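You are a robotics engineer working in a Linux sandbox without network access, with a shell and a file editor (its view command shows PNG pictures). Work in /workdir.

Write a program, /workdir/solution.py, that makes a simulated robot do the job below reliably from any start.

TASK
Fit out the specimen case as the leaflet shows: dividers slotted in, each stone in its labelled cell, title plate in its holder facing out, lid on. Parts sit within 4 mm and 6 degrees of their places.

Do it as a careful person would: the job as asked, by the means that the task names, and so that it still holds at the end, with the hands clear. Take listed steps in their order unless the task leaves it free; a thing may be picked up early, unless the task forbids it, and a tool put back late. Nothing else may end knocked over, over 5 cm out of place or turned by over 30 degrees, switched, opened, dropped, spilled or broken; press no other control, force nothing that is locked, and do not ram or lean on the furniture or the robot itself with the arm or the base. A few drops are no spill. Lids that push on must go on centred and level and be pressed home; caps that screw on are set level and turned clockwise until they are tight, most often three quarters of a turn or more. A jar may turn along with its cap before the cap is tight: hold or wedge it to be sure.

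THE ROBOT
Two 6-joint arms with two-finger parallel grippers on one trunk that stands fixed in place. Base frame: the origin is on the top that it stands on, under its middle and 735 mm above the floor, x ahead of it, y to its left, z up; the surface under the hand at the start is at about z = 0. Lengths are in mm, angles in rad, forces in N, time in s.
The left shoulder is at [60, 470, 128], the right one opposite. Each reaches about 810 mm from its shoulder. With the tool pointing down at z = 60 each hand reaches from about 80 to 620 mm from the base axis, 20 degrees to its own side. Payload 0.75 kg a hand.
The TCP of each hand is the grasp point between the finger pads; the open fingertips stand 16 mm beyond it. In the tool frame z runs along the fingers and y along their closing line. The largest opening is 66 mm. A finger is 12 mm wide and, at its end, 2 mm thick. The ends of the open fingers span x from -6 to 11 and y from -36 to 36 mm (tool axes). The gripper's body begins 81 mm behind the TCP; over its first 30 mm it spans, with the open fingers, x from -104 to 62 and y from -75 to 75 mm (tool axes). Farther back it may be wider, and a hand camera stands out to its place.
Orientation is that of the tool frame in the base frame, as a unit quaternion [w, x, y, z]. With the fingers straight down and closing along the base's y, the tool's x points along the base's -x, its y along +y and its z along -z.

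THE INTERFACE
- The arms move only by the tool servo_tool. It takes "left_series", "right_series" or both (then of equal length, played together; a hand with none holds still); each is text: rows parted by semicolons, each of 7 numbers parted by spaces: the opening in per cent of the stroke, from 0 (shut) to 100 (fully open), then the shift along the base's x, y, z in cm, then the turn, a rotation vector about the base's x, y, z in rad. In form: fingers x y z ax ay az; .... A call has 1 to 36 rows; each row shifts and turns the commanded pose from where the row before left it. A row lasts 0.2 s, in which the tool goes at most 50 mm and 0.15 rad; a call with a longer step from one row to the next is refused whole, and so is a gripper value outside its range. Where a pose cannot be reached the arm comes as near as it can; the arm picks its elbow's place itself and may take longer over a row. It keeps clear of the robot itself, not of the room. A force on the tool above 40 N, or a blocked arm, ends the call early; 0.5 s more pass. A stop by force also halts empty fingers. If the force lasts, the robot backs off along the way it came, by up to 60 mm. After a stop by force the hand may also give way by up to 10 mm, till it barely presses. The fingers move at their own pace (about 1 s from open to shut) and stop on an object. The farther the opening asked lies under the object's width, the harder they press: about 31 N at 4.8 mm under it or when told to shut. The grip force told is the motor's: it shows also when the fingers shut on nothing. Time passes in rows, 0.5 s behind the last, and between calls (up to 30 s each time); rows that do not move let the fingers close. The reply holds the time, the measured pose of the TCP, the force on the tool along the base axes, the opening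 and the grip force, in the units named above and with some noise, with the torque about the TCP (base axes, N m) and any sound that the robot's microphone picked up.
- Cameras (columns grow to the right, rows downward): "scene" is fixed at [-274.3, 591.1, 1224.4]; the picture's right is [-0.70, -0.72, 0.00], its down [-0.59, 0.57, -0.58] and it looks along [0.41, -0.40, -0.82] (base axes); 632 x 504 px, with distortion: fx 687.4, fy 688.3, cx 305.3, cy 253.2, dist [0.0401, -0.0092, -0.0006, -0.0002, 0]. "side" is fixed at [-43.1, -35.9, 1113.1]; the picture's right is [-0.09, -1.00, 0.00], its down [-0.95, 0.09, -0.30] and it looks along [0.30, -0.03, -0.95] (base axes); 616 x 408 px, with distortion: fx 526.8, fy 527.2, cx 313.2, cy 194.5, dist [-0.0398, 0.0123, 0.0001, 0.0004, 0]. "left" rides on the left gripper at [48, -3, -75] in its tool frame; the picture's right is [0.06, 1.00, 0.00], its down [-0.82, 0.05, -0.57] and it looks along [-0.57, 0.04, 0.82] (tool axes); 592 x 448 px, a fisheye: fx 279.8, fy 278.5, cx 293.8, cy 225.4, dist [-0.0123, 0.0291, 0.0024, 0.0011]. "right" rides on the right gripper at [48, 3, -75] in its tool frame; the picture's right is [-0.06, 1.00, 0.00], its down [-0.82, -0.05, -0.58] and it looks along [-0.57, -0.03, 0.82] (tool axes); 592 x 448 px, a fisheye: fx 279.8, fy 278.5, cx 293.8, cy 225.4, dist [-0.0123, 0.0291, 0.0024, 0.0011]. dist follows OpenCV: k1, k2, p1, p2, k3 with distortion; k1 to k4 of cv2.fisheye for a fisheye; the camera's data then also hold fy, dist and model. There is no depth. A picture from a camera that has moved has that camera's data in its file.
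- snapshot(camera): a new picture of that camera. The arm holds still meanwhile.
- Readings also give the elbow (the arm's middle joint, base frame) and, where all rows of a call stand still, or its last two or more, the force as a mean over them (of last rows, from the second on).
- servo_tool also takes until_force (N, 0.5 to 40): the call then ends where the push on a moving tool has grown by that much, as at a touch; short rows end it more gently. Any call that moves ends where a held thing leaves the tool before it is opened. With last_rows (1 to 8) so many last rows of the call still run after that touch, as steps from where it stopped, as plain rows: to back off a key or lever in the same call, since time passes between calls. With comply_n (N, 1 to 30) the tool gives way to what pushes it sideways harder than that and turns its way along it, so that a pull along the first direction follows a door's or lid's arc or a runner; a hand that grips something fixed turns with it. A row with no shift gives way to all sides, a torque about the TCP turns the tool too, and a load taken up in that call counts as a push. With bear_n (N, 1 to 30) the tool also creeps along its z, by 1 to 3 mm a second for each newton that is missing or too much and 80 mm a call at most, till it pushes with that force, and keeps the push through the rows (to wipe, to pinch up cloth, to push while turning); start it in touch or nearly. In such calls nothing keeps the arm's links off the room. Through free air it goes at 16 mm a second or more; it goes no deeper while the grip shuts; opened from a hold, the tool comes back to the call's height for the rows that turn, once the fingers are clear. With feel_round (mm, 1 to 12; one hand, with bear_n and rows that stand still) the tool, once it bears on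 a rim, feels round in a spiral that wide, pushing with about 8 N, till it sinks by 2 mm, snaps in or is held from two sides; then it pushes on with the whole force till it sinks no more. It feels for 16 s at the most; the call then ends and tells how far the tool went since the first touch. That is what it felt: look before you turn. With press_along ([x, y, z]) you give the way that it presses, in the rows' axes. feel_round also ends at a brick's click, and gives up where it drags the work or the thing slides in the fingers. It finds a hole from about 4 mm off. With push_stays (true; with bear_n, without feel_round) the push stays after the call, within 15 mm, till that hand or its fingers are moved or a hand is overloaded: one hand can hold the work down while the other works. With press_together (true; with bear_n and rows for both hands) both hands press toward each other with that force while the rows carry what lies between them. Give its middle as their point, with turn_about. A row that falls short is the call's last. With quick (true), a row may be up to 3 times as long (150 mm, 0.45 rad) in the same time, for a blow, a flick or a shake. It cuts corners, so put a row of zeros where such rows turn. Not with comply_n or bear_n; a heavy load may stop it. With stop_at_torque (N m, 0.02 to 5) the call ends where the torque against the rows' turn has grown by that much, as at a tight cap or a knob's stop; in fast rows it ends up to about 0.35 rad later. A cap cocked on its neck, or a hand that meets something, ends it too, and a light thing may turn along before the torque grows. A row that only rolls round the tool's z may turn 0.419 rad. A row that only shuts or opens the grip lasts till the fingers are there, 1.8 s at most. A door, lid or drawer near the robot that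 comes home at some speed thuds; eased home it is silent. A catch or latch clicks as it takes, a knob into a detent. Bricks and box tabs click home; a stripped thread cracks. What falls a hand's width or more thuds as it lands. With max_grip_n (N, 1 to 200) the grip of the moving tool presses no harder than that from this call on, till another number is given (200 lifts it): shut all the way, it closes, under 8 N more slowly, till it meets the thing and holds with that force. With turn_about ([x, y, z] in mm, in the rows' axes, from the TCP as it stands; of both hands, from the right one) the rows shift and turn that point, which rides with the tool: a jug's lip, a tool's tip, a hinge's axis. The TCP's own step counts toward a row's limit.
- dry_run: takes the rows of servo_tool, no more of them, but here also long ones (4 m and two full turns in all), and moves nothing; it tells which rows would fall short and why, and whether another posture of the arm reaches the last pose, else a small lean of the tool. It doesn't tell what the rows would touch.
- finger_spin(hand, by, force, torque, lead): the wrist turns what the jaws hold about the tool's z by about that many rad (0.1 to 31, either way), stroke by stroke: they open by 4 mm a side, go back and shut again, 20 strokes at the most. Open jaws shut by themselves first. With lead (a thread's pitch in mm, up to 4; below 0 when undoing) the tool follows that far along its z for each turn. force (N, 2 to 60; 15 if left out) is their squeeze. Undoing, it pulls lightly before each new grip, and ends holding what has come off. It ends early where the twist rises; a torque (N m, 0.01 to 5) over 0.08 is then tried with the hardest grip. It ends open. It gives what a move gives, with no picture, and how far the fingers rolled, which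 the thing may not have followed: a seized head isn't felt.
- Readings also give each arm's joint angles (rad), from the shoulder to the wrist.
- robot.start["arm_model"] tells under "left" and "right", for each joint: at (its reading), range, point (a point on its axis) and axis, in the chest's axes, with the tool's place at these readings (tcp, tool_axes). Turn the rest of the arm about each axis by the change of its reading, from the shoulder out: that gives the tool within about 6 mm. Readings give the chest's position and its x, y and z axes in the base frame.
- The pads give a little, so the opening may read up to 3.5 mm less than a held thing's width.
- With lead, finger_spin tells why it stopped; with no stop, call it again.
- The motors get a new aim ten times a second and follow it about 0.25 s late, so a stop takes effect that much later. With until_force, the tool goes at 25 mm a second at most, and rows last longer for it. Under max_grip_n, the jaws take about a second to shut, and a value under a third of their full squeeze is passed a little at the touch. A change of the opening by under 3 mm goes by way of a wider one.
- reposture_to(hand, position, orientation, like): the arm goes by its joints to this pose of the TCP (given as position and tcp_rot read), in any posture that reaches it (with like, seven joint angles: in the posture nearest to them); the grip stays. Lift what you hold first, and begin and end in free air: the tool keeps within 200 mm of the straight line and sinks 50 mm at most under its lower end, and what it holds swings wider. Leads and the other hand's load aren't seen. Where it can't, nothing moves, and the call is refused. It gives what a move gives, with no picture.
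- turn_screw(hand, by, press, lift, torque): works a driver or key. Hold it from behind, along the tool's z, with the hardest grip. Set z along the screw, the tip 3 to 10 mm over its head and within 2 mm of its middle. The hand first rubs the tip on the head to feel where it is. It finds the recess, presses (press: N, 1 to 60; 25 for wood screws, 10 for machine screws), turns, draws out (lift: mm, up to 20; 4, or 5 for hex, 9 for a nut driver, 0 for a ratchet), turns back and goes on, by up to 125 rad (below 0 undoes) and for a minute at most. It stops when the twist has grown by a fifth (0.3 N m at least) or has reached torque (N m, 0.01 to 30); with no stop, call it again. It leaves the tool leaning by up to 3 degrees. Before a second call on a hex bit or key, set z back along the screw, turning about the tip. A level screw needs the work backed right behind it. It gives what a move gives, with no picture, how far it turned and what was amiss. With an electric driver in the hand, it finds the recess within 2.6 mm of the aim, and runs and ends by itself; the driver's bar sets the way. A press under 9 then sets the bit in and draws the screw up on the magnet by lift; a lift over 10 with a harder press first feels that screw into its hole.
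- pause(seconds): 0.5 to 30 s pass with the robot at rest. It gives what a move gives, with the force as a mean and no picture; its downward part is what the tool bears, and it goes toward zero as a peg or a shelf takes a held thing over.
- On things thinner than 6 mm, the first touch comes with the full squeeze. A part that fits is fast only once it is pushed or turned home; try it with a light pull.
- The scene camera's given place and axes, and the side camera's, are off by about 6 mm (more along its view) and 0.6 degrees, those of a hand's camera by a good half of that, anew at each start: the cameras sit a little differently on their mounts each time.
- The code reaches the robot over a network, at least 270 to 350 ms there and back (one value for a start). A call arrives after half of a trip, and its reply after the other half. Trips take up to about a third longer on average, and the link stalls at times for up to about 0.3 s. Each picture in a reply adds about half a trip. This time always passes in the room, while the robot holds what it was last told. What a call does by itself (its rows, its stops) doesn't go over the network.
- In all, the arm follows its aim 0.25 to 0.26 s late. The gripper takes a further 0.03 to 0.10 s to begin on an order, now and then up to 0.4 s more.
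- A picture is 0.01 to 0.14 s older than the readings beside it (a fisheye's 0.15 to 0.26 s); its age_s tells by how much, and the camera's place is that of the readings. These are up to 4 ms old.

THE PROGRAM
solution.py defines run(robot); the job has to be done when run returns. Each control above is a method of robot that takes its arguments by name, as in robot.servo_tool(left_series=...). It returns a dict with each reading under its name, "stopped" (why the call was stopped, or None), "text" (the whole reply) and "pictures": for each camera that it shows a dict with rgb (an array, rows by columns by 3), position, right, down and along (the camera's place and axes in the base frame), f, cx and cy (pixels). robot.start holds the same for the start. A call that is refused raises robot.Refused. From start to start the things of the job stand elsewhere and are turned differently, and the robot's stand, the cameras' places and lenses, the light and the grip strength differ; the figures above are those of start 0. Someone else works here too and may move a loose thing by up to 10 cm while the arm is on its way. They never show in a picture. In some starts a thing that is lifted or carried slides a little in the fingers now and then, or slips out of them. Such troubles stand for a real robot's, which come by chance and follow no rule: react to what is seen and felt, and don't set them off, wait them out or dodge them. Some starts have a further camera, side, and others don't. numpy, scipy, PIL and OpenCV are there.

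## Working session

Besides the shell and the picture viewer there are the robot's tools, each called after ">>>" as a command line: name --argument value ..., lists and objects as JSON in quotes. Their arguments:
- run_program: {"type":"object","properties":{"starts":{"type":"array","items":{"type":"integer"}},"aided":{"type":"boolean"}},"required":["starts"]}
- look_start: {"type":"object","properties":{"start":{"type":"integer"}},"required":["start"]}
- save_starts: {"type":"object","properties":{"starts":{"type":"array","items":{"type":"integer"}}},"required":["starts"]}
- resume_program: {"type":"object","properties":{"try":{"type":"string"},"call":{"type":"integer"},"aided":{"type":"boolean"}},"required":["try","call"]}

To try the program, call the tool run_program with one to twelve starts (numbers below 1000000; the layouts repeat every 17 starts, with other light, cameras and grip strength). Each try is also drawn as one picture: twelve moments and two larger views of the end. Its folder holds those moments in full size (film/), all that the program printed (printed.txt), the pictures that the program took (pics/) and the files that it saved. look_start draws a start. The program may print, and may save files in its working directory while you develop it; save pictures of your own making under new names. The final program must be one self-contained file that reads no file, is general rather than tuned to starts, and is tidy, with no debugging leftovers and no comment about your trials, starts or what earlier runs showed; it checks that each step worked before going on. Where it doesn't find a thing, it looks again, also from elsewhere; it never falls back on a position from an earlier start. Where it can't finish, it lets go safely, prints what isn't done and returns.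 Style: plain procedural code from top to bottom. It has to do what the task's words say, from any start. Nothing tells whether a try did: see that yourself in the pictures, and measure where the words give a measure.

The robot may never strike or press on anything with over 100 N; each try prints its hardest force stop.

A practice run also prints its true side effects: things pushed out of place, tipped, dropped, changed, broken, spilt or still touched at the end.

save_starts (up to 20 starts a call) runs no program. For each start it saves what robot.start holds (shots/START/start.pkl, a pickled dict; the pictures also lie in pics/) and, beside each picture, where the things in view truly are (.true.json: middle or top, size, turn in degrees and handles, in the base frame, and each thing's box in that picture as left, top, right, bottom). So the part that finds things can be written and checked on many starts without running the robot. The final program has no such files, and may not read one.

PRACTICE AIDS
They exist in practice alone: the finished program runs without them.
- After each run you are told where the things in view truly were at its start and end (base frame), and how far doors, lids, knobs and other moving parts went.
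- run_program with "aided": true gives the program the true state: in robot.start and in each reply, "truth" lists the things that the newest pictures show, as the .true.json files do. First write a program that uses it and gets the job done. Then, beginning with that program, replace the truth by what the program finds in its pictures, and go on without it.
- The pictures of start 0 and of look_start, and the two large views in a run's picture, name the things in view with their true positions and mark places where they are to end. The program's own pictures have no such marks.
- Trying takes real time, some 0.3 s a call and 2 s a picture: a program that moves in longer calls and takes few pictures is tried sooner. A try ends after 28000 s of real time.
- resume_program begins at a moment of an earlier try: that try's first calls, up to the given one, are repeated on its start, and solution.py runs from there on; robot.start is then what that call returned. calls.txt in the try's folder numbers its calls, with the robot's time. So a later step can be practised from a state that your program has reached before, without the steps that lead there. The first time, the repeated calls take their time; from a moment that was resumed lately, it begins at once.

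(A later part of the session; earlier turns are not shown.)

```bash
cd /workdir && cat parts/50_fit.py parts/60_calibrate.py parts/70_search.py
```

```text
# --------------------------------------------------------------------------
# Fitting a thing's edges to pictures
# --------------------------------------------------------------------------

def trace(shot, shape, pose, spread, skip):
    """Search across each visible edge piece of a shape for edges in the picture.

    Gives, for each piece, the offsets (pixels) and weights of the edges found, and how a
    small change of the pose, in units of spread, moves the piece across itself.
    """
    camera = camera_pose(shot)
    to_camera, eye = inverse(camera) @ pose, camera[:3, 3]
    pieces = shape['edges']
    spots = pieces[:, None, :3] + np.linspace(-1, 1, 7)[:, None] * pieces[:, None, 3:6]
    pixels = project(shot, apply(to_camera, spots))
    tangent = pixels[:, -1] - pixels[:, 0]
    seen = sample(open_view(shot), pixels, cv2.INTER_NEAREST).all(axis=1) & (length(tangent) > 2)
    for end in (0, -1):
        seen[seen] = ~(hidden(eye, apply(pose, spots[seen, end]), skip)
                       | behind(apply(inverse(pose), eye), spots[seen, end], shape['screens'], 0.3))
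    if not seen.any():
        return None
    pieces, pixels, tangent = pieces[seen], pixels[seen], tangent[seen]
    normal = tangent[:, ::-1] * [1, -1] / length(tangent)[:, None]
    moved = [project(shot, apply(to_camera @ to_pose(nudge), pieces[:, :3]))
             for nudge in np.diag(spread) / 100]
    rates = ((np.array(moved) - pixels[:, 3]) * normal).sum(axis=2).T * 100

    reach = int(np.clip(2.5 * np.percentile(length(rates), 90), 3, 45)) + 4
    offsets = np.arange(-reach, reach + 0.1, 0.5)
    band = (pixels[:, :, None] + normal[:, None, None] * offsets[:, None]).reshape(-1, len(offsets), 2)
    colours = sample(shot['rgb'].astype(np.float32), band, cv2.INTER_CUBIC)
    colours = colours.reshape(len(pieces), 7, -1, 3).mean(axis=1)
    smooth = cv2.GaussianBlur(colours, (7, 1), 1.1)
    level = cv2.blur(colours.mean(axis=2), (17, 1)) + 12
    step = length(np.roll(smooth, 1, axis=1) - np.roll(smooth, -1, axis=1))
    before, after = np.roll(smooth, 5, axis=1), np.roll(smooth, -5, axis=1)
    line = np.maximum(length(before + after - 2 * smooth) - length(before - after), 0) / 2
    ink = pieces[:, 6:] > 0
    strength = np.where(ink, length(before + after - 2 * smooth), step) / level
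    low, high = np.roll(strength, 1, axis=1), np.roll(strength, -1, axis=1)
    peak = (strength > low) & (strength >= high) & (np.abs(offsets) < reach - 2.5)
    peak &= sample(open_view(shot), band[3::7], cv2.INTER_NEAREST) > 0
    place = offsets + 0.25 * (low - high) / np.minimum(low + high - 2 * strength, -1e-6)
    contrast = np.where(ink, line / level, strength) * peak
    best = np.argsort(-contrast, axis=1)[:, :8]
    contrast = np.take_along_axis(contrast, best, axis=1)
    return {'points': pieces[:, :3], 'pixels': pixels[:, 3], 'normal': normal, 'rates': rates,
            'offsets': np.take_along_axis(place * peak, best, axis=1),
            'weights': contrast ** 2 / (contrast ** 2 + 0.06 ** 2)}


def agreement(offsets, weights, predicted, blur):
    """How well each piece lies on a picture edge, and that edge's offset."""
    match = weights * np.exp(-0.5 * np.minimum((offsets - predicted[..., None]) / blur, 9) ** 2)
    nearest = match.argmax(axis=-1)[..., None]
    return (np.take_along_axis(match, nearest, axis=-1)[..., 0],
            np.take_along_axis(np.broadcast_to(offsets, match.shape), nearest, axis=-1)[..., 0])


def best_change(rates, offsets, weights, done, tries):
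    """The change of pose, in units of its spread, that lays the most pieces on edges."""
    guesses = np.zeros((1, 6))
    if tries:
        places = np.arange(-50, 50.1, 0.5)
        table = agreement(offsets[:, None], weights[:, None], places, 1.5)[0]
        table -= cv2.blur(table, (41, 1))
        random = np.random.default_rng(0)
        for scatter in (1.0, 0.3):
            guesses = np.repeat(guesses, tries // len(guesses), axis=0)
            guesses = guesses + scatter * random.normal(size=guesses.shape)
            columns = np.clip(np.rint(guesses @ rates.T * 2).astype(int) + 100, 0, 200)
            score = table[np.arange(len(rates)), columns].sum(axis=1)
            guesses = guesses[np.argsort(-score)[:16]]
        guesses = np.vstack([guesses, np.zeros(6)])
    for blur in (2, 1.5, 1.2, 1, 0.8, 0.8, 0.8) if tries else (1, 0.8, 0.7, 0.6, 0.6):
        match, target = agreement(offsets, weights, guesses @ rates.T, blur)
        normal = np.einsum('gn,ni,nj->gij', match / blur ** 2, rates, rates) + np.eye(6)
        pull = (match * target / blur ** 2) @ rates - done
        guesses = np.linalg.solve(normal, pull[..., None])[..., 0]
    score = agreement(offsets, weights, guesses @ rates.T, 0.8)[0].sum(axis=1)
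    return guesses[np.argmax(score - 0.5 * length(guesses + done) ** 2)]


def fit(shape, pose, shots, spread, skip=(), tries=2400):
    """Lay a shape on the pictures, starting from a pose that is off by about spread.

    The spread is in the shape's axes (3 in mm, 3 in degrees). Gives the pose and a quality
    (0 to 1) that is high if the pictures confirm many edges, in every part of the shape.
    """
    spread = np.r_[spread[:3], np.radians(spread[3:])] + 1e-4
    done = np.zeros(6)
    for scale, tries in ((1, tries), (0.3, tries // 4), (0.05, 0)):
        traces = [found for shot in shots
                  if (found := trace(shot, shape, pose, spread * scale, skip))]
        if not traces:
            return pose, 0.0
        points, rates, offsets, weights = (np.vstack([found[key] for found in traces])
                                           for key in ('points', 'rates', 'offsets', 'weights'))
        scale = scale if tries else 1
        rates = rates if tries else rates / 0.05
        change = best_change(rates, offsets, weights, done * scale, tries)
        pose = pose @ to_pose(change * scale * spread)
        done += change * scale
    match = agreement(offsets, weights, rates @ change, 0.9)[0]
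    part = (3 * points[:, 0] / (np.abs(shape['edges'][:, 0]).max() + 0.1) + 3).astype(int)
    shares = (np.bincount(part, match) + 6 * match.mean()) / (np.bincount(part) + 6)
    return pose, (2 * match.mean() + shares.min()) / 3 * match.sum() / (match.sum() + 3)


# --------------------------------------------------------------------------
# Finding the case's card, and learning the arms' errors from its rings
# --------------------------------------------------------------------------

def search_rings(shot, frame, size, angles):
    """Score and pose of the best match of the card's twelve rings round a frame."""
    image, valid = plan_view(shot, frame, size, 1.0)
    image = np.log(cv2.GaussianBlur(image, (0, 0), 0.7) + 10)
    ink = cv2.morphologyEx(image, cv2.MORPH_BLACKHAT, np.ones((5, 5)))
    ink *= (valid / np.maximum(1, ink.max(axis=2) / 0.2))[..., None]
    ink = cv2.resize(ink, None, fx=0.5, fy=0.5, interpolation=cv2.INTER_AREA)
    rows, columns = ink.shape[:2]
    away = np.hypot(*np.mgrid[-14:15, -14:15]) * 2
    margin, best = 75, (0.0, frame)
    for scale in np.arange(0.88, 1.14, 0.04):
        ring = np.exp(-0.5 * ((away - RING_RADIUS * scale) / 1.5) ** 2)
        disc = 1.0 * (away < (RING_RADIUS + 5) * scale)
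        rings = np.maximum(cv2.filter2D(ink, -1, ring / ring.sum() - disc / disc.sum()), 1e-6)
        likeness = (rings / length(rings)[..., None]) @ (RING_INKS.T / length(RING_INKS))
        maps = np.float32(np.sqrt(length(rings))[..., None] * np.exp(15 * (likeness - 1)))
        maps = cv2.blur(cv2.dilate(maps, np.ones((3, 3))), (3, 3))
        maps = [np.pad(layer, margin) for layer in cv2.split(maps)]
        for angle in angles:
            steps = np.rint(apply(turn('z', angle), CELLS) * scale / 2).astype(int) + margin
            total = sum(layer[y:y + rows, x:x + columns] for layer, (x, y, _) in zip(maps, steps))
            _, score, _, (column, row) = cv2.minMaxLoc(total)
            if score > best[0]:
                pose = frame @ shift(2 * column + 1 - size[0] / 2, 2 * row + 1 - size[1] / 2)
                eye = camera_pose(shot)[:3, 3]
                pose[:3, 3] = eye + (pose[:3, 3] - eye) / scale
                best = score, pose @ turn('z', angle)
    return best


def sighting(shot, shape, pose, spread):
    """A shape's pose before the camera, and the weights that go with that measurement; or None."""
    pose, quality = fit(shape, pose, [shot], spread, skip=things)
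    if quality < 0.48:
        return None
    found = trace(shot, shape, pose, np.full(6, 1e-4), things)
    good = agreement(found['offsets'], found['weights'], np.zeros(len(found['rates'])), 0.6)[0] > 0.4
    view = inverse(camera_pose(shot)) @ pose
    points = apply(view, found['points'][good])
    moved = np.array([project(shot, apply(to_pose(nudge), points)) for nudge in np.eye(6) * 1e-4])
    rates = ((moved - project(shot, points)) * found['normal'][good]).sum(axis=2) * 1e4
    unsteady = np.repeat([0.25, 0.0008], 3) * (0.3 if shape is FINGERS else 1)
    variance = 0.2 * inverse(rates @ rates.T + 1e-6 * np.eye(6)) + np.diag(unsteady ** 2)
    return {'shot': shot, 'shape': shape, 'view': view,
            'weights': np.linalg.cholesky(inverse(variance)).T}


def sight_rings(shot, card):
    pose = search_rings(shot, card, (320, 380), np.radians(np.arange(-9, 10, 3)))[1]
    return sighting(shot, RINGS, pose, (3, 3, 5, 3, 3, 1.5))


def sight_fingers(shots):
    """The open fingers, which stay put in one hand's pictures, tell how its camera is mounted."""
    blend = np.uint8(np.percentile([shot['rgb'] for shot in shots], 70, axis=0))
    shot = shots[0] | {'rgb': blend, 'open': np.ones(blend.shape[:2], np.uint8)}
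    return sighting(shot, FINGERS, tool_pose(shot['hand'], shot['joints']), (3, 3, 4, 0.3, 0.3, 0.3))


def solve_errors(sightings, card):
    """The arms' errors and the card's pose that explain the sightings, and those which fit."""
    def unpack(unknowns):
        errors = {hand: unknowns[18 * index:18 * index + 18] * ERROR_SIZE
                  for index, hand in enumerate(HANDS)}
        return errors, card @ shift(*unknowns[36:38] * 30) @ turn('z', unknowns[38] * 0.1)

    def misses(unknowns):
        errors, pose = unpack(unknowns)
        rows = []
        for seen in sightings:
            shot, own = seen['shot'], errors[seen['shot']['hand']]
            place = pose if seen['shape'] is RINGS else tool_pose(shot['hand'], shot['joints'], own)
            miss = inverse(seen['view'] @ inverse(place) @ camera_pose(shot, own))
            rows.append(seen['weights'] @ np.r_[miss[:3, 3], cv2.Rodrigues(miss[:3, :3])[0][:, 0]])
        return np.array(rows)

    def softened(unknowns, scale):
        rows = misses(unknowns)
        size = length(rows)[:, None] / scale + 1e-6
        return np.r_[(rows * np.sqrt(np.log1p(size ** 2)) / size).ravel(), unknowns]

    unknowns = np.zeros(39)
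    for scale in (100, 20, 5):
        unknowns = least_squares(softened, unknowns, args=[scale], max_nfev=6).x
    fits = (length(misses(unknowns)) < 6) & (np.abs(unknowns[:36]).max() < 5)
    return *unpack(unknowns), list(itertools.compress(sightings, fits))


def varied_views(hand, card, count):
    """Joint angles, as unlike each other as can be, from which the card is in view."""
    choices = grid(np.radians(range(0, 360, 15)), np.radians(range(-10, 45, 10)))
    target = card[:3, 3] + (0, 25 * SIDE[hand], 0)
    joints = joints_for(hand, np.vstack([view_pose(hand, target, *choices.T, distance)
                                         for distance in (200, 270)]))
    joints = joints[joint_margin(joints) > 0.08]
    joints = joints[clearance(hand, joints, floor=MAT_TOP + 30, other_arm=False) > 45]
    chosen = [arms[hand]['joints']]
    for _ in range(min(count, len(joints))):
        apart = length((joints[:, None] - np.array(chosen)) * [2, 2, 1.5, 1.5, 1.5, 0.5])
        chosen.append(joints[apart.min(axis=1).argmax()])
    return sorted(chosen[1:], key=lambda angles: angles[5])


# Places for the camera in a look over the table: x, distance from the middle, bearing inward.
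SURVEY = ((340, 40, -90), (260, 320, -90), (100, 80, 0), (100, 240, 0), (500, 320, -60),
          (460, 360, 0), (380, 200, 90), (260, 560, 90), (420, 560, 90), (620, 480, 150))


def survey(hand, height):
    rest(OTHER[hand])
    arms[hand]['opening'] = FULL_OPENING
    shots = []
    for x, y, bearing in SURVEY:
        eye = x, y * SIDE[hand], height
        joints = joints_for(hand, view_pose(hand, eye, -np.radians(bearing) * SIDE[hand], 0.1, 0))
        if joint_margin(joints) > 0 and clearance(hand, joints, other_arm=False)[0] > 20:
            travel(hand, joints)
            shots.append(photograph(hand))
    return shots


def find_card(shots):
    """The card's rough pose, and the pictures that look down on its part of the table."""
    table = shift(400, 0, CARD_HEIGHT)
    points = plan_points(table, (300, 400), 10)
    facing = sorted(shots, key=lambda shot: -nearness(shot, points)[
        plan_view(shot, table, (300, 400), 10)[1]].sum())[:4]
    card = max((search_rings(shot, table, (600, 700), np.radians(range(-180, 180, 4)))
                for shot in facing), key=lambda found: found[0])[1]
    card[2, 3] = CARD_HEIGHT
    return card, facing


def learn_errors(shots, card):
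    """Learn the arms' errors from pictures of the card. Gives the card's pose, if all adds up."""
    sightings = [sight_rings(shot, card) for shot in shots]
    sightings += [sight_fingers([shot for shot in shots if shot['hand'] == hand]) for hand in HANDS]
    sightings = list(filter(None, sightings))
    errors, card, fitting = solve_errors(sightings, card)
    kinds = [(seen['shot']['hand'], seen['shape'] is RINGS) for seen in fitting]
    print('   calibration', len(sightings), [kinds.count((hand, rings)) for hand in HANDS for rings in (True, False)])
    if len(sightings) - len(fitting) > 2 or any(
            kinds.count((hand, True)) < 5 or (hand, False) not in kinds for hand in HANDS):
        return None
    for hand in HANDS:
        arms[hand]['errors'] = errors[hand]
    return card


def calibrate():
    """Look over the table and view the card from all sides. Gives both sets of pictures, and the card."""
    for height in (320, 300, 340):
        shots = [shot for hand in HANDS for shot in survey(hand, height)]
        card, card_shots = find_card(shots)
        for hand in HANDS:
            rest(OTHER[hand])
            for joints in varied_views(hand, card, 8):
                travel(hand, joints)
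                card_shots.append(photograph(hand))
        if (card := learn_errors(card_shots, card)) is not None:
            for shot in shots + card_shots:
                shot.pop('open', None)
            return shots, card_shots[4:], card
    raise Trouble('the rings on the card of the case were not seen well enough')
# --------------------------------------------------------------------------
# Searching for things by their outlines
# --------------------------------------------------------------------------

TABLE_MIDDLE, TABLE_SIZE = (380, 0), (768, 1344)


def nearness(shot, points):
    """The weight of a picture for some points: the more squarely it looks down on them, the more."""
    rays = camera_pose(shot)[:3, 3] - points
    return np.float32(np.maximum(rays[..., 2], 0) / length(rays)) ** 5


def footprint(pose, boxes, points, margin):
    """Which points lie over some boxes, seen from above."""
    corners = np.vstack([part[:3] + (part[3:] + 0.1) * grid(*[(-1, 1)] * 3) for part in boxes])
    outline = cv2.convexHull(np.float32(apply(pose, corners)[:, :2]))[:, 0]
    inside = np.ones(points.shape[:-1], bool)
    for corner, side in zip(outline, np.roll(outline, -1, axis=0) - outline):
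        inside[inside] = (points[inside][:, :2] - corner) @ (side[::-1] * [1, -1]) < margin * length(side)
    return inside


def covered(points, names, margin):
    """Which points lie over one of these things or over a foot of the robot."""
    places = [(things[name]['pose'], things[name]['shape']['boxes']) for name in names]
    places += [(np.eye(4), np.array(foot)) for foot in (FIXTURES, *STANDS.values())]
    return np.any([footprint(*place, points, margin) for place in places], axis=0)


def plan_edges(shots, frame, size):
    """The edges in a level plane that the pictures agree on, as vectors of twice their angle."""
    points = plan_points(frame, size, 8)
    total, weight = 0, 0.1
    for shot in shots:
        image, valid = plan_view(shot, frame, size, 1.0)
        image = np.log(cv2.GaussianBlur(image, (0, 0), 0.7) + 10)
        dx, dy = (cv2.Sobel(image, -1, order, 1 - order, scale=0.125) for order in (1, 0))
        vectors = cv2.merge([cv2.transform(part, np.ones((1, 3))) for part in (dy * dy - dx * dx, -2 * dx * dy)])
        share = cv2.resize(nearness(shot, points), size) * valid
        vectors *= (share / (cv2.magnitude(*cv2.split(vectors)) + 0.04 ** 2))[..., None]
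        total, weight = total + vectors, weight + share
    total = total / weight[..., None]
    return total - cv2.blur(total, (21, 21))


def search(shape, lie, shots, middle, size, avoid):
    """Likely poses of a shape that lies like this, but is shifted and turned on the table."""
    middles, halves = apply(lie, shape['edges'][:, :3]), shape['edges'][:, 3:6] @ lie[:3, :3].T
    levels, counts = np.unique(middles[:, 2].round(1), return_counts=True)
    level = levels[counts > len(middles) / 10].max()
    top = np.flatnonzero(np.abs(middles[:, 2] - level) < 0.1)
    top = top[::1 + len(top) // 70]
    frame = shift(*middle, level)
    vectors = cv2.GaussianBlur(plan_edges(shots, frame, size), (0, 0), 1.0)
    vectors = cv2.resize(vectors, None, fx=0.5, fy=0.5, interpolation=cv2.INTER_AREA)
    points = plan_points(frame, size, 2)
    vectors[covered(points, avoid, 6)] = 0
    reach = int(length(middles[top, :2]).max() / 2) + 2
    across, diagonal = (np.pad(layer, reach) for layer in cv2.split(vectors))
    rows, columns = vectors.shape[:2]
    directions = (2 * np.arctan2(halves[top, 1], halves[top, 0]) + 1).round(3) % 6.283 - 1
    best, best_angle = np.zeros((2, rows, columns), np.float32)
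    for angle in np.arange(-np.pi / 2, np.pi / 2, max(1.6 / reach, 0.015)):
        score = np.zeros((rows, columns), np.float32)
        steps = np.rint(apply(turn('z', angle), middles[top]) / 2).astype(int) + reach
        for direction in np.unique(directions.round(2)):
            doubled = direction + 2 * angle
            layer = cv2.addWeighted(across, np.cos(doubled), diagonal, np.sin(doubled), 0)
            for x, y, _ in steps[directions.round(2) == direction]:
                score += layer[y:y + rows, x:x + columns]
        best_angle[score > best] = angle
        np.maximum(best, score, out=best)
    poses = []
    for _ in range(12):
        column, row = cv2.minMaxLoc(best)[3]
        poses.append(shift(*points[row, column, :2]) @ turn('z', best_angle[row, column]) @ lie)
        core = np.percentile(middles[top, :2], (15, 85), axis=0).T
        best[footprint(poses[-1] @ inverse(lie), [box(*core, (0, 0))], points, 8)
             & (np.abs(np.sin(best_angle - best_angle[row, column])) < 0.3)] = 0
    return poses


def best_views(shots, shape, pose, count):
    """The pictures that show a shape best."""
    points = apply(pose, shape['edges'][::3, :3])

    def worth(shot):
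        local = apply(inverse(camera_pose(shot)), points)
        seen = sample(open_view(shot), project(shot, local)[None], cv2.INTER_NEAREST)[0]
        return (seen / length(local)).sum()

    return sorted(shots, key=worth, reverse=True)[:count]
```

```bash
cd /workdir && cat parts/75_stones.py parts/80_locate.py parts/85_plan.py
```

```text
# --------------------------------------------------------------------------
# Finding the stones and telling them apart
# --------------------------------------------------------------------------

TONE_MIX = np.float32([[1, -1, 0], [0, -1, 1], [1 / 3, 1 / 3, 1 / 3]])
MAT_TINT, WOOD_TINT = np.array([-0.17, 0.03]), np.array([0.14, -0.2])


# In the order of the cells: length, width and height; redness, blueness and lightness; and how
# much those three vary with the light.
STONES = {
    'amethyst': ((37, 31, 27), (0.42, 0.93, -0.25), (0.08, 0.12, 0.2)),
    'pyrite': ((29, 26, 25), (0.06, -0.68, 0.45), (0.09, 0.4, 0.45)),
    'malachite': ((39, 30, 21), (-0.94, -0.41, -0.18), (0.14, 0.08, 0.2)),
    'quartz crystal': ((41, 24, 20), (-0.02, 0.07, 0.66), (0.05, 0.06, 0.22)),
    'jasper': ((36, 30, 23), (1.05, -0.15, -0.38), (0.14, 0.08, 0.2)),
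    'ammonite': ((39, 37, 16), (0.23, -0.25, 0.07), (0.06, 0.07, 0.2)),
    'sodalite': ((36, 31, 25), (-0.36, 0.7, -0.06), (0.09, 0.12, 0.2)),
    'sulphur': ((35, 31, 26), (0.04, -0.96, 0.38), (0.05, 0.16, 0.22)),
    'obsidian': ((36, 28, 22), (-0.02, 0.11, -0.94), (0.06, 0.07, 0.3)),
    'rose quartz': ((35, 30, 25), (0.18, 0.14, 0.59), (0.07, 0.06, 0.2)),
    'sea urchin': ((38, 36, 22), (-0.04, 0.06, 0.47), (0.05, 0.06, 0.2)),
    'carnelian': ((38, 27, 21), (0.51, -0.86, 0.03), (0.11, 0.12, 0.2))}


def tones(shot, frame, size, scale):
    """A plan view in logarithms of redness, blueness and lightness; the card counts as white."""
    image, valid = plan_view(shot, frame, size, scale)
    return cv2.transform(np.log(image + 8), TONE_MIX) - arms[shot['hand']]['white'], valid


def learn_white(shots, card):
    for hand in HANDS:
        arms[hand]['white'] = np.float32(0)
        views = [tones(shot, card, (120, 180), 3) for shot in shots if shot['hand'] == hand]
        arms[hand]['white'] = np.median(np.vstack([view[valid] for view, valid in views]),
                                        axis=0) * np.float32([1, 1, 0])


def is_ground(view):
    return np.minimum(length(view[..., :2] - MAT_TINT), length(view[..., :2] - WOOD_TINT)) < 0.14


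def stone_spots(shots, middle, size, avoid, height=15):
    """Places, best first, where something of a stone's size stands out from the table or the mat."""
    frame = shift(*middle, height)
    points = plan_points(frame, size, 4)
    free = ~covered(points, avoid, 5)
    angles = np.arange(12) * np.pi / 6
    steps = np.rint(np.c_[np.cos(angles), np.sin(angles)] * 7).astype(int)
    total, weight = 0, 0.1
    for shot in shots:
        view, valid = tones(shot, frame, size, 2)
        view = cv2.resize(view, points.shape[1::-1], interpolation=cv2.INTER_AREA)
        view = cv2.GaussianBlur(view, (0, 0), 0.9)
        share = nearness(shot, points)
        valid = valid[::2, ::2] & free & (share > 0.02)
        valid[valid] = ~hidden(camera_pose(shot)[:3, 3], points[valid], set(things) - set(avoid))
        valid = cv2.erode(np.uint8(valid), np.ones((3, 3))) > 0
        known = np.array([np.roll(valid, step, (0, 1)) for step in steps])
        ground = np.array([np.roll(is_ground(view), step, (0, 1)) for step in steps]) & known
        contrasts = [length((view - np.roll(view, step, (0, 1))) * np.float32([1, 1, 0.5])) for step in steps]
        contrast = np.sort(np.where(known, contrasts, 9), axis=0)[1]
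        share *= valid & (known.sum(axis=0) > 6)
        total = total + share * contrast / (contrast + 0.15) * np.minimum(ground.sum(axis=0) / 6, 1)
        weight = weight + share
    score = cv2.GaussianBlur(total / weight, (0, 0), 1.3)
    spots = []
    while score.max() > 0.17 and len(spots) < 50:
        spots.append(points[np.unravel_index(score.argmax(), score.shape)])
        score[length(points - spots[-1]) < 30] = 0
    return spots


def best_ring(scores):
    """For each ray (row), the step (column) at which a smooth closed line gains the most."""
    rays, steps = scores.shape
    bend = 0.035 * np.subtract.outer(np.arange(steps), np.arange(steps)) ** 2
    total, sources = np.zeros(steps), []
    for row in np.tile(scores, (2, 1)):
        sources.append((total - bend).argmax(axis=1))
        total = (total - bend).max(axis=1) + row
    line = [total.argmax()]
    for source in sources[:0:-1]:
        line.append(source[line[-1]])
    return np.roll(line[::-1][rays // 2:rays // 2 + rays], rays // 2)


def stone_outline(shot, middle):
    """Trace the stone that lies about here: its middle, its widths, its colours; or None."""
    angles, radii = np.arange(48) * np.pi / 24, np.arange(0, 32, 0.5)
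    rays = np.c_[np.cos(angles), np.sin(angles)]
    for _ in range(3):
        view, valid = tones(shot, shift(*middle), (66, 66), 0.5)
        pixels = 65.5 + 2 * rays[:, None] * radii[:, None]
        polar, valid = sample(cv2.GaussianBlur(view, (0, 0), 1.2), pixels), sample(np.uint8(valid), pixels, 0) > 0
        if valid[:, :40].mean() < 0.97:
            return None
        ground = polar[:, -10:].mean(axis=1)
        change = polar - ground[:, None]
        unlike = (length(change[..., :2]) / 0.12) ** 2 + (change[..., 2] / np.where(change[..., 2] > 0, 0.2, 0.45)) ** 2
        unlike = cv2.blur(np.float32(unlike / (unlike + 1)), (7, 1))
        edge = length(np.gradient(polar, axis=1) * [1, 1, 0.6]) ** 2
        edge = edge / (edge + 0.025 ** 2)
        scores = edge + np.roll(unlike, 4, axis=1) - np.roll(unlike, -5, axis=1)
        line = 14 + best_ring(scores[:, 14:54])
        hull = cv2.convexHull(np.float32(rays * radii[line, None]))
        moments = cv2.moments(hull)
        offset = np.array([moments['m10'], moments['m01'], 0]) / moments['m00']
        middle = middle + offset
        if length(offset) < 1.5:
            break
    inside = polar[(radii < 0.8 * radii[line, None]) & (radii > 2)]
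    on_wood = ground[:, 0] - ground[:, 1] > 0.07
    return {'middle': middle, 'widths': np.ptp(hull[:, 0] @ rays[:24].T, axis=0), 'hull': hull[:, 0] - offset[:2],
            'near': nearness(shot, middle), 'eye': camera_pose(shot)[:3, 3],
            'closed': np.sort(scores[np.arange(48), line])[:32].mean(),
            'tone': np.median(inside, axis=0) - (0, 0, np.median(ground[:, 2] - 0.3 * on_wood)),
            'spread': np.std(inside, axis=0), 'ground': is_ground(ground).mean()}


def mismatch(name, outline):
    """How unlike a traced outline is to the named stone."""
    size, tone, variation = STONES[name]
    blur = 2.0 + 6 * (1 - outline['near'])
    misses = np.r_[(outline['tone'] - tone) / variation,
                   (outline['widths'].max() - size[0]) / (1.5 * blur),
                   (outline['widths'].min() - size[1]) / blur]
    return (3 * np.log1p(misses ** 2 / 5).sum() + np.log(np.divide(variation, (0.07, 0.1, 0.2))).sum() / 2
            + 12 * max(1.1 - outline['closed'], 0))


def support_height(points):
    return np.select([footprint(things[name]['pose'], things[name]['shape']['boxes'], points, 0)
                      for name in ('case', 'mat')], [CARD_HEIGHT, MAT_TOP], 0)


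def note_stone(name, outline):
    """Enter a stone among the things; its frame's y runs the way in which it is narrowest."""
    widths, height = outline['widths'], STONES[name][0][2]
    narrowest = widths.argmin()
    widths = np.roll(widths, -narrowest)
    middle, eye = outline['middle'], outline['eye']
    level = support_height(middle + grid((-7, 0, 7), (-7, 0, 7), [0])).mean() + height / 2
    middle = eye + (middle - eye) * (level - eye[2]) / (middle[2] - eye[2])
    shape = make_shape([(0, 0, 0, widths[12] / 2 - 1, widths[0] / 2 - 1, height / 2)])
    things[name] = {'shape': shape, 'widths': widths,
                    'pose': shift(*middle) @ turn('z', narrowest * np.pi / 24 - np.pi / 2)}
    doubted.discard(name)


def stone_costs(names, seen):
    """The mismatch of each name with a stone's outlines; the clearer views count for more."""
    return np.average([[mismatch(name, outline) for name in names] for outline in seen], axis=0,
                      weights=[outline['near'] / length(outline['eye'] - outline['middle']) ** 3
                               for outline in seen])


def find_stones(names, shots, middle=TABLE_MIDDLE, size=TABLE_SIZE):
    """Share out the names among the stones that the pictures show and that have none yet."""
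    avoid = [name for name in things if name not in (*names, *doubted, 'mat')]
    sightings = []
    for spot in stone_spots(shots, middle, size, avoid):
        views = [shot for shot in sorted(shots, key=lambda shot: -nearness(shot, spot))[:8]
                 if nearness(shot, spot) > 0.1
                 and not hidden(camera_pose(shot)[:3, 3], spot[None], names)[0]]
        seen = list(itertools.islice(filter(None, (stone_outline(shot, spot) for shot in views)), 3))
        if not seen or any(length(seen[0]['middle'] - other[0]['middle']) < 18 for other in sightings):
            continue
        best, second = np.sort(stone_costs(STONES, seen))[:2]
        if best < 9 and (best > 4 or second < best + 4 or seen[0]['near'] < 0.5):
            spot = seen[0]['middle']
            with contextlib.suppress(Trouble):
                shot = look(nearest_hand(spot), spot, spot + (0, 0, 200), names)
                seen = [*filter(None, [stone_outline(shot, spot)]), *seen]
        if best < 9:
            sightings.append(seen)
    costs = np.full((len(names), len(sightings) + len(names)), 8.0)
    for column, seen in enumerate(sightings):
        costs[:, column] = stone_costs(names, seen)
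    for row, column in zip(*linear_sum_assignment(costs)):
        if column < len(sightings):
            note_stone(names[row], sightings[column][0])
            print('   %s %.1f next %.1f/%.1f' % (names[row], costs[row, column], np.sort(np.delete(costs[row], column))[0], np.sort(np.delete(costs[:, column], row), axis=0)[:1].sum()), things[names[row]]['pose'][:3, 3].round())


# --------------------------------------------------------------------------
# Knowing where everything is
# --------------------------------------------------------------------------

LONG_DIVIDERS = ('first long divider', 'second long divider')
SHORT_DIVIDERS = ('first short divider', 'second short divider', 'third short divider')
DIVIDERS = LONG_DIVIDERS + SHORT_DIVIDERS
SHAPES = {'case': CASE, 'mat': MAT, 'leaflet': LEAFLET, 'lid': LID,
          **dict.fromkeys(LONG_DIVIDERS, LONG_DIVIDER), **dict.fromkeys(SHORT_DIVIDERS, SHORT_DIVIDER),
          'title plate': PLATE}
HALF_TURN = turn('z', np.pi)


def note(name, pose):
    """Enter where a part is; what sits in the case goes along with it."""
    things.setdefault(name, {'shape': SHAPES[name]})['pose'] = pose
    doubted.discard(name)
    for thing in things.values():
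        if name == 'case' and 'seat' in thing:
            thing['pose'] = pose @ thing['seat']


def lies(name):
    """The ways in which a part may lie on the table, the likeliest first."""
    boxes = SHAPES[name]['boxes']
    foot = (boxes[:, 5] - boxes[:, 2]).max()
    if name in ('mat', 'leaflet'):
        return [shift(z=foot)]
    return [shift(z=MAT_TOP + foot), shift(z=foot)]


def find_part(name, shots, middle=TABLE_MIDDLE, size=TABLE_SIZE):
    shape = SHAPES[name]
    avoid = [other for other, thing in things.items() if other not in (name, *doubted)
             and (other != 'mat' or name == 'leaflet') and 'seat' not in thing]
    skip = [other for other in things if other not in avoid]
    spread = (3, 12, 0.5, 0.1, 1, 1) if name == 'leaflet' else (3, 2, 0.3, 0.1, 0.1, 1)
    for lie in lies(name):
        poses = search(shape, lie, shots, middle, size, avoid)
        if name in ('case', 'leaflet'):
            poses += [pose @ HALF_TURN for pose in poses]
        pose, quality = max((fit(shape, pose, best_views(shots, shape, pose, 4), spread, skip)
                             for pose in poses), key=lambda found: found[1])
        print('   find', name, round(quality, 2), pose[:3, 3].round(), round(np.degrees(heading(pose))))
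        if quality > 0.56:
            return note(name, pose)


def find(names, shots, *region):
    for name in names:
        if name in SHAPES:
            find_part(name, shots, *region)
    if stones := [name for name in names if name in STONES]:
        find_stones(stones, shots, *region)


def is_known(name):
    return name in things and name not in doubted


def find_again(name):
    """Look round the place where a thing was last seen, then over the whole table."""
    if name in things:
        middle = np.r_[things[name]['pose'][:2, 3], 25]
        hand = nearest_hand(middle)
        shots = [look(hand, middle + (*aside, 0), middle + (*aside, 270) + (-40, 0, 0), things)
                 for aside in ((0, 60), (0, -60), (-70, 0))]
        find([name], shots, middle[:2], (480, 480))
    for height in (300, 350):
        if not is_known(name):
            find([name], [shot for hand in free_hands() for shot in survey(hand, height)])
    if not is_known(name):
        raise Trouble(f'the {name} is nowhere to be seen')


def confirm(name, shot):
    """Make a thing's place exact from a close picture, in which it has to show where expected."""
    thing = things[name]
    if name in STONES:
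        outline = stone_outline(shot, thing['pose'][:3, 3])
        print('   confirm', name, outline and round(mismatch(name, outline), 1))
        if outline and mismatch(name, outline) < 7:
            return note_stone(name, outline)
    else:
        pose, spread = thing['pose'], (2, 2, 0, 0, 0, 0.7)
        if name == 'case':
            pose = shift(*pose[:2, 3], CARD_HEIGHT) @ turn('z', heading(pose))
            spread = 2, 2, 1, 0.2, 0.2, 0.7
        pose, quality = fit(thing['shape'], pose, [shot], spread, [name])
        print('   confirm', name, round(quality, 2), (gap(thing['pose'], pose) * [1, 1, 1, 57, 57, 57]).round(1))
        if quality > 0.45:
            return note(name, pose)
    doubted.add(name)
    raise Trouble(f'the {name} is not where it was')


def explore():
    """Look over the table, learn the arms' errors and find the things of the job."""
    # Until it has been seen, the space beyond the hands counts as taken.
    things['unseen'] = {'pose': np.eye(4), 'shape': make_shape(
        box((495, 700), (-260, 260), (0, 310)), screens=[])}
    shots, card_shots, card = calibrate()
    learn_white(card_shots, card)
    unseen = things.pop('unseen')
    note('case', card @ shift(-RING_OFFSET))
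    find_part('mat', shots)
    if not is_known('mat'):
        raise Trouble('the mat was not found')
    find_part('leaflet', shots, things['mat']['pose'][:2, 3] + (270, 0), (304, 800))
    find(['lid', *DIVIDERS, 'title plate'], shots)
    find(STONES, shots + card_shots)
    if not is_known('leaflet'):
        things['unseen'] = unseen


# --------------------------------------------------------------------------
# Choosing hands, grasps and ways to put things in
# --------------------------------------------------------------------------

FINGERTIPS = shift(-3, 0, -16)      # the TCP, seen from the middle of the fingertips
PLATE_LEAN = np.radians(8)
PASSING_COST = 4.0


def grasp_poses(places, bearings, tilts):
    """Tool poses with the fingertips at these places, turned about the plumb and tilted."""
    return np.array([shift(*place) @ turn('z', bearing) @ turn('y', tilt) @ POINTING_DOWN @ FINGERTIPS
                     for place, bearing, tilt in zip(places, bearings, tilts)])


def grasps(name):
    """The TCP's poses on a thing, the cost of each, and the thing's width."""
    half = things[name]['shape']['boxes'][0, 3:]
    if name in STONES:
        widths = things[name]['widths']
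        step, tilt, up = grid(range(0, 48, 3), (0, -0.2, 0.2, -0.4, 0.4), (0, 3, 6)).T
        places = np.outer(up - 0.56 * half[2], (0, 0, 1))
        cost = (widths[step.astype(int) % 24] - widths[0]) / 2.5 + 2 * np.abs(tilt) + up ** 2 / 5
        return grasp_poses(places, step * np.pi / 24, tilt), cost, widths[0]
    if name == 'lid':
        bearing, tilt = grid(np.radians(range(0, 360, 15)), np.radians(range(-40, 41, 8))).T
        places = apply(np.eye(4), np.c_[-9 * np.sin(tilt) * np.cos(bearing),
                                        -9 * np.sin(tilt) * np.sin(bearing), 16 - 9 * np.cos(tilt)])
        return grasp_poses(places, bearing, tilt), 3 * np.abs(tilt), 18.5
    if name == 'title plate':
        along, bearing, tilt = grid([0], (0, np.pi), np.radians(range(-20, 21, 10))).T
        places = np.c_[along, 0 * along, 0 * along + half[2] - 7]
    else:
        offsets = [offset for offset in np.arange(-93, 94, 31) if abs(offset) < half[0] - 25]
        along, bearing, tilt = grid(offsets, (0, np.pi), np.radians(range(-40, 41, 10))).T
        places = np.c_[along, 0 * along, 0 * along + half[2] - 16]
    return grasp_poses(places, bearing, tilt), np.abs(along) / 70 + 2 * np.abs(tilt), 2 * half[1]


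def seat(name):
    """Where a thing belongs, in the frame of the case."""
    if name in STONES:
        return shift(*CELLS[list(STONES).index(name)] + (RING_OFFSET / 2, 0, STONES[name][0][2] / 2))
    if name in LONG_DIVIDERS:
        return shift(PITCH * (0.5 - LONG_DIVIDERS.index(name)), 0, 13) @ turn('z', np.pi / 2)
    if name in SHORT_DIVIDERS:
        return shift(0, PITCH * (1 - SHORT_DIVIDERS.index(name)), 13)
    if name == 'lid':
        return shift(z=RIM_HEIGHT)
    return shift(-104.7, 0, 11.5) @ turn('z', -np.pi / 2)


def releases(name):
    """The poses, in the frame of the case, at which a thing may be let go, and their costs."""
    if name in STONES:
        drop, bearing = grid((1, 4, 7, 10, 13, 16), np.arange(16) * np.pi / 8).T
        return np.array([shift(z=up) for up in drop]) @ seat(name) @ turn('z', bearing), drop / 4
    if name == 'title plate':
        foot = seat(name) @ shift(0, 0.5, 0.5)
        return (foot @ turn('x', PLATE_LEAN) @ shift(z=15.5))[None], np.zeros(1)
    return np.array([seat(name), seat(name) @ HALF_TURN]), np.zeros(2)


def awkwardness(hand, tools, opening, name):
    """For each pose of the TCP, how hard it is to come down to; infinite where that can't be."""
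    flat = tools.reshape(-1, 4, 4)
    joints = joints_for(hand, flat)
    margin = np.minimum(joint_margin(joints), joint_margin(joints_for(hand, shift(z=65) @ flat)))
    balls = hand_balls(opening)
    balls[balls[:, 3] > 0, 3] += 4
    cost = np.full(len(flat), np.inf)
    reachable = np.flatnonzero(margin > 0.02)
    for first in range(0, len(reachable), 200):
        some = reachable[first:first + 200]
        room = clearance(hand, joints[some], balls, [name], floor=-2, other_arm=False)
        cost[some] = np.where(room > 0.3, 0.2 / (margin[some] + 0.05) + 3 / (np.abs(room) + 0.7), np.inf)
    return (cost + 0.1 * np.abs(joints[:, 5] - arms[hand]['joints'][5])).reshape(tools.shape[:-2])


def release_costs(hand, name, holds, width):
    """For each grasp and each way to let the thing go, the cost."""
    poses, costs = releases(name)
    tools = things['case']['pose'] @ poses @ holds[:, None]
    return awkwardness(hand, tools, width + (2.5 if name == 'title plate' else 5), name) + costs


def meeting(name, giver, given, given_costs):
    """The best way to pass a strip from hand to hand: cost, both grasps, and its pose meanwhile."""
    taker = OTHER[giver]
    taken, taken_costs, width = grasps(name)
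    taken_costs = taken_costs + release_costs(taker, name, taken, width).min(axis=1)
    given, given_costs = given[np.isfinite(given_costs)], given_costs[np.isfinite(given_costs)]
    taken, taken_costs = taken[np.isfinite(taken_costs)], taken_costs[np.isfinite(taken_costs)]
    if not len(given) or not len(taken):
        return None
    balls = hand_balls(width + 20)
    givers = np.array([apply(tool, balls[:, :3]) for tool in given])
    apart = np.array([ball_distance(givers, balls[:, 3], apply(tool, balls[:, :3]), balls[:, 3])
                      for tool in taken]).T
    x, y, z, bearing, roll = grid((230, 300, 370), (-70, 0, 70), (120, 170), np.radians(range(0, 360, 20)),
                                  np.radians((0, -45, 45))).T
    poses = np.array([shift(*place) for place in zip(x, y, z)]) @ turn('z', bearing) @ turn('x', roll)
    margins = [joint_margin(joints_for(hand, poses[:, None] @ holds))
               for hand, holds in ((giver, given), (taker, taken))]
    strain = [np.where(margin > 0.12, 0.2 / (np.abs(margin) + 0.05), np.inf) for margin in margins]
    first, second = np.nonzero(apart > 14)
    cost = (strain[0][:, first] + strain[1][:, second] + np.abs(roll)[:, None]
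            + given_costs[first] + taken_costs[second] + 10 / apart[first, second])
    for index in np.argsort(cost, axis=None)[:300]:
        place, pair = np.unravel_index(index, cost.shape)
        if not np.isfinite(cost[place, pair]):
            break
        holds = {giver: given[first[pair]], taker: taken[second[pair]]}
        joints = {hand: joints_for(hand, poses[place] @ holds[hand]) for hand in HANDS}
        (mine, radii), (theirs, _) = (arm_balls(hand, joints[hand], balls) for hand in HANDS)
        if ball_distance(mine, radii, theirs[0], radii)[0] > 14 and all(
                clearance(hand, joints[hand], balls, [name], other_arm=False)[0] > 25 for hand in HANDS):
            return cost[place, pair], holds[giver], holds[taker], poses[place]
    return None


def choose_grasp(name, hands):
    """The hand that is to pick a thing up, its grasp, its opening, and whether it passes it on."""
    holds, costs, width = grasps(name)
    options = []
    for extra, opening in ((0, width + 20), (1, width + 9)):
        picks = {hand: extra + costs + awkwardness(hand, things[name]['pose'] @ holds, opening, name)
                 for hand in hands}
        for hand, pick in picks.items():
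            usable = np.argsort(pick)[:min(np.isfinite(pick).sum(), 32 if name in STONES else 999)]
            if len(usable):
                total = pick[usable] + release_costs(hand, name, holds[usable], width).min(axis=1)
                options.append((total.min(), hand, holds[usable[total.argmin()]], opening, False))
        for hand, pick in picks.items():
            if min((option[0] for option in options), default=0) <= pick.min() + PASSING_COST:
                continue
            if name in STONES:
                options.append((pick.min() + PASSING_COST + 4, hand, holds[pick.argmin()], opening, True))
            elif name in DIVIDERS and (way := meeting(name, hand, holds, pick)):
                options.append((way[0] + PASSING_COST, hand, way[1], opening, True))
        options = [option for option in options if np.isfinite(option[0])]
        if options:
            print('   options', [(round(float(o[0]), 1), o[1], o[4]) for o in options])
            return min(options, key=lambda option: option[0])[1:]
    raise Trouble(f'no hand can bring the {name} to its place')


def free_spot(hand, name):
    """A pose on the table or the mat at which one hand can leave a stone for the other."""
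    places = grid(range(110, 330, 15), range(-150, 151, 15), [0])
    levels = np.array([support_height(places + (x, y, 0)) for x, y in grid((-30, 30), (-30, 30))])
    others = [other for other in things if other not in (name, 'mat')]
    usable = (np.ptp(levels, axis=0) == 0) & ~covered(places, others, 45)
    places = (places + np.outer(levels[0] + STONES[name][0][2] / 2 + 1, (0, 0, 1)))[usable]
    places = places[np.argsort(length(places - SHOULDER[OTHER[hand]][:3, 3] * 0.1 - (200, 0, 0)))[:12]]
    poses = np.array([shift(*place) @ turn('z', angle) for place in places
                      for angle in np.arange(12) * np.pi / 6]).reshape(-1, 4, 4)
    opening = things[name]['widths'][0] + 20
    cost = awkwardness(hand, poses @ inverse(arms[hand]['in_hand']), opening, name)
    cost += awkwardness(OTHER[hand], poses[:, None] @ grasp_poses([(0, 0, -5)] * 2, (0, np.pi), (0, 0)),
                        opening, name).min(axis=1)
    if not np.isfinite(cost).any():
        raise Trouble(f'there is no room to pass the {name} on')
    return poses[cost.argmin()]
```

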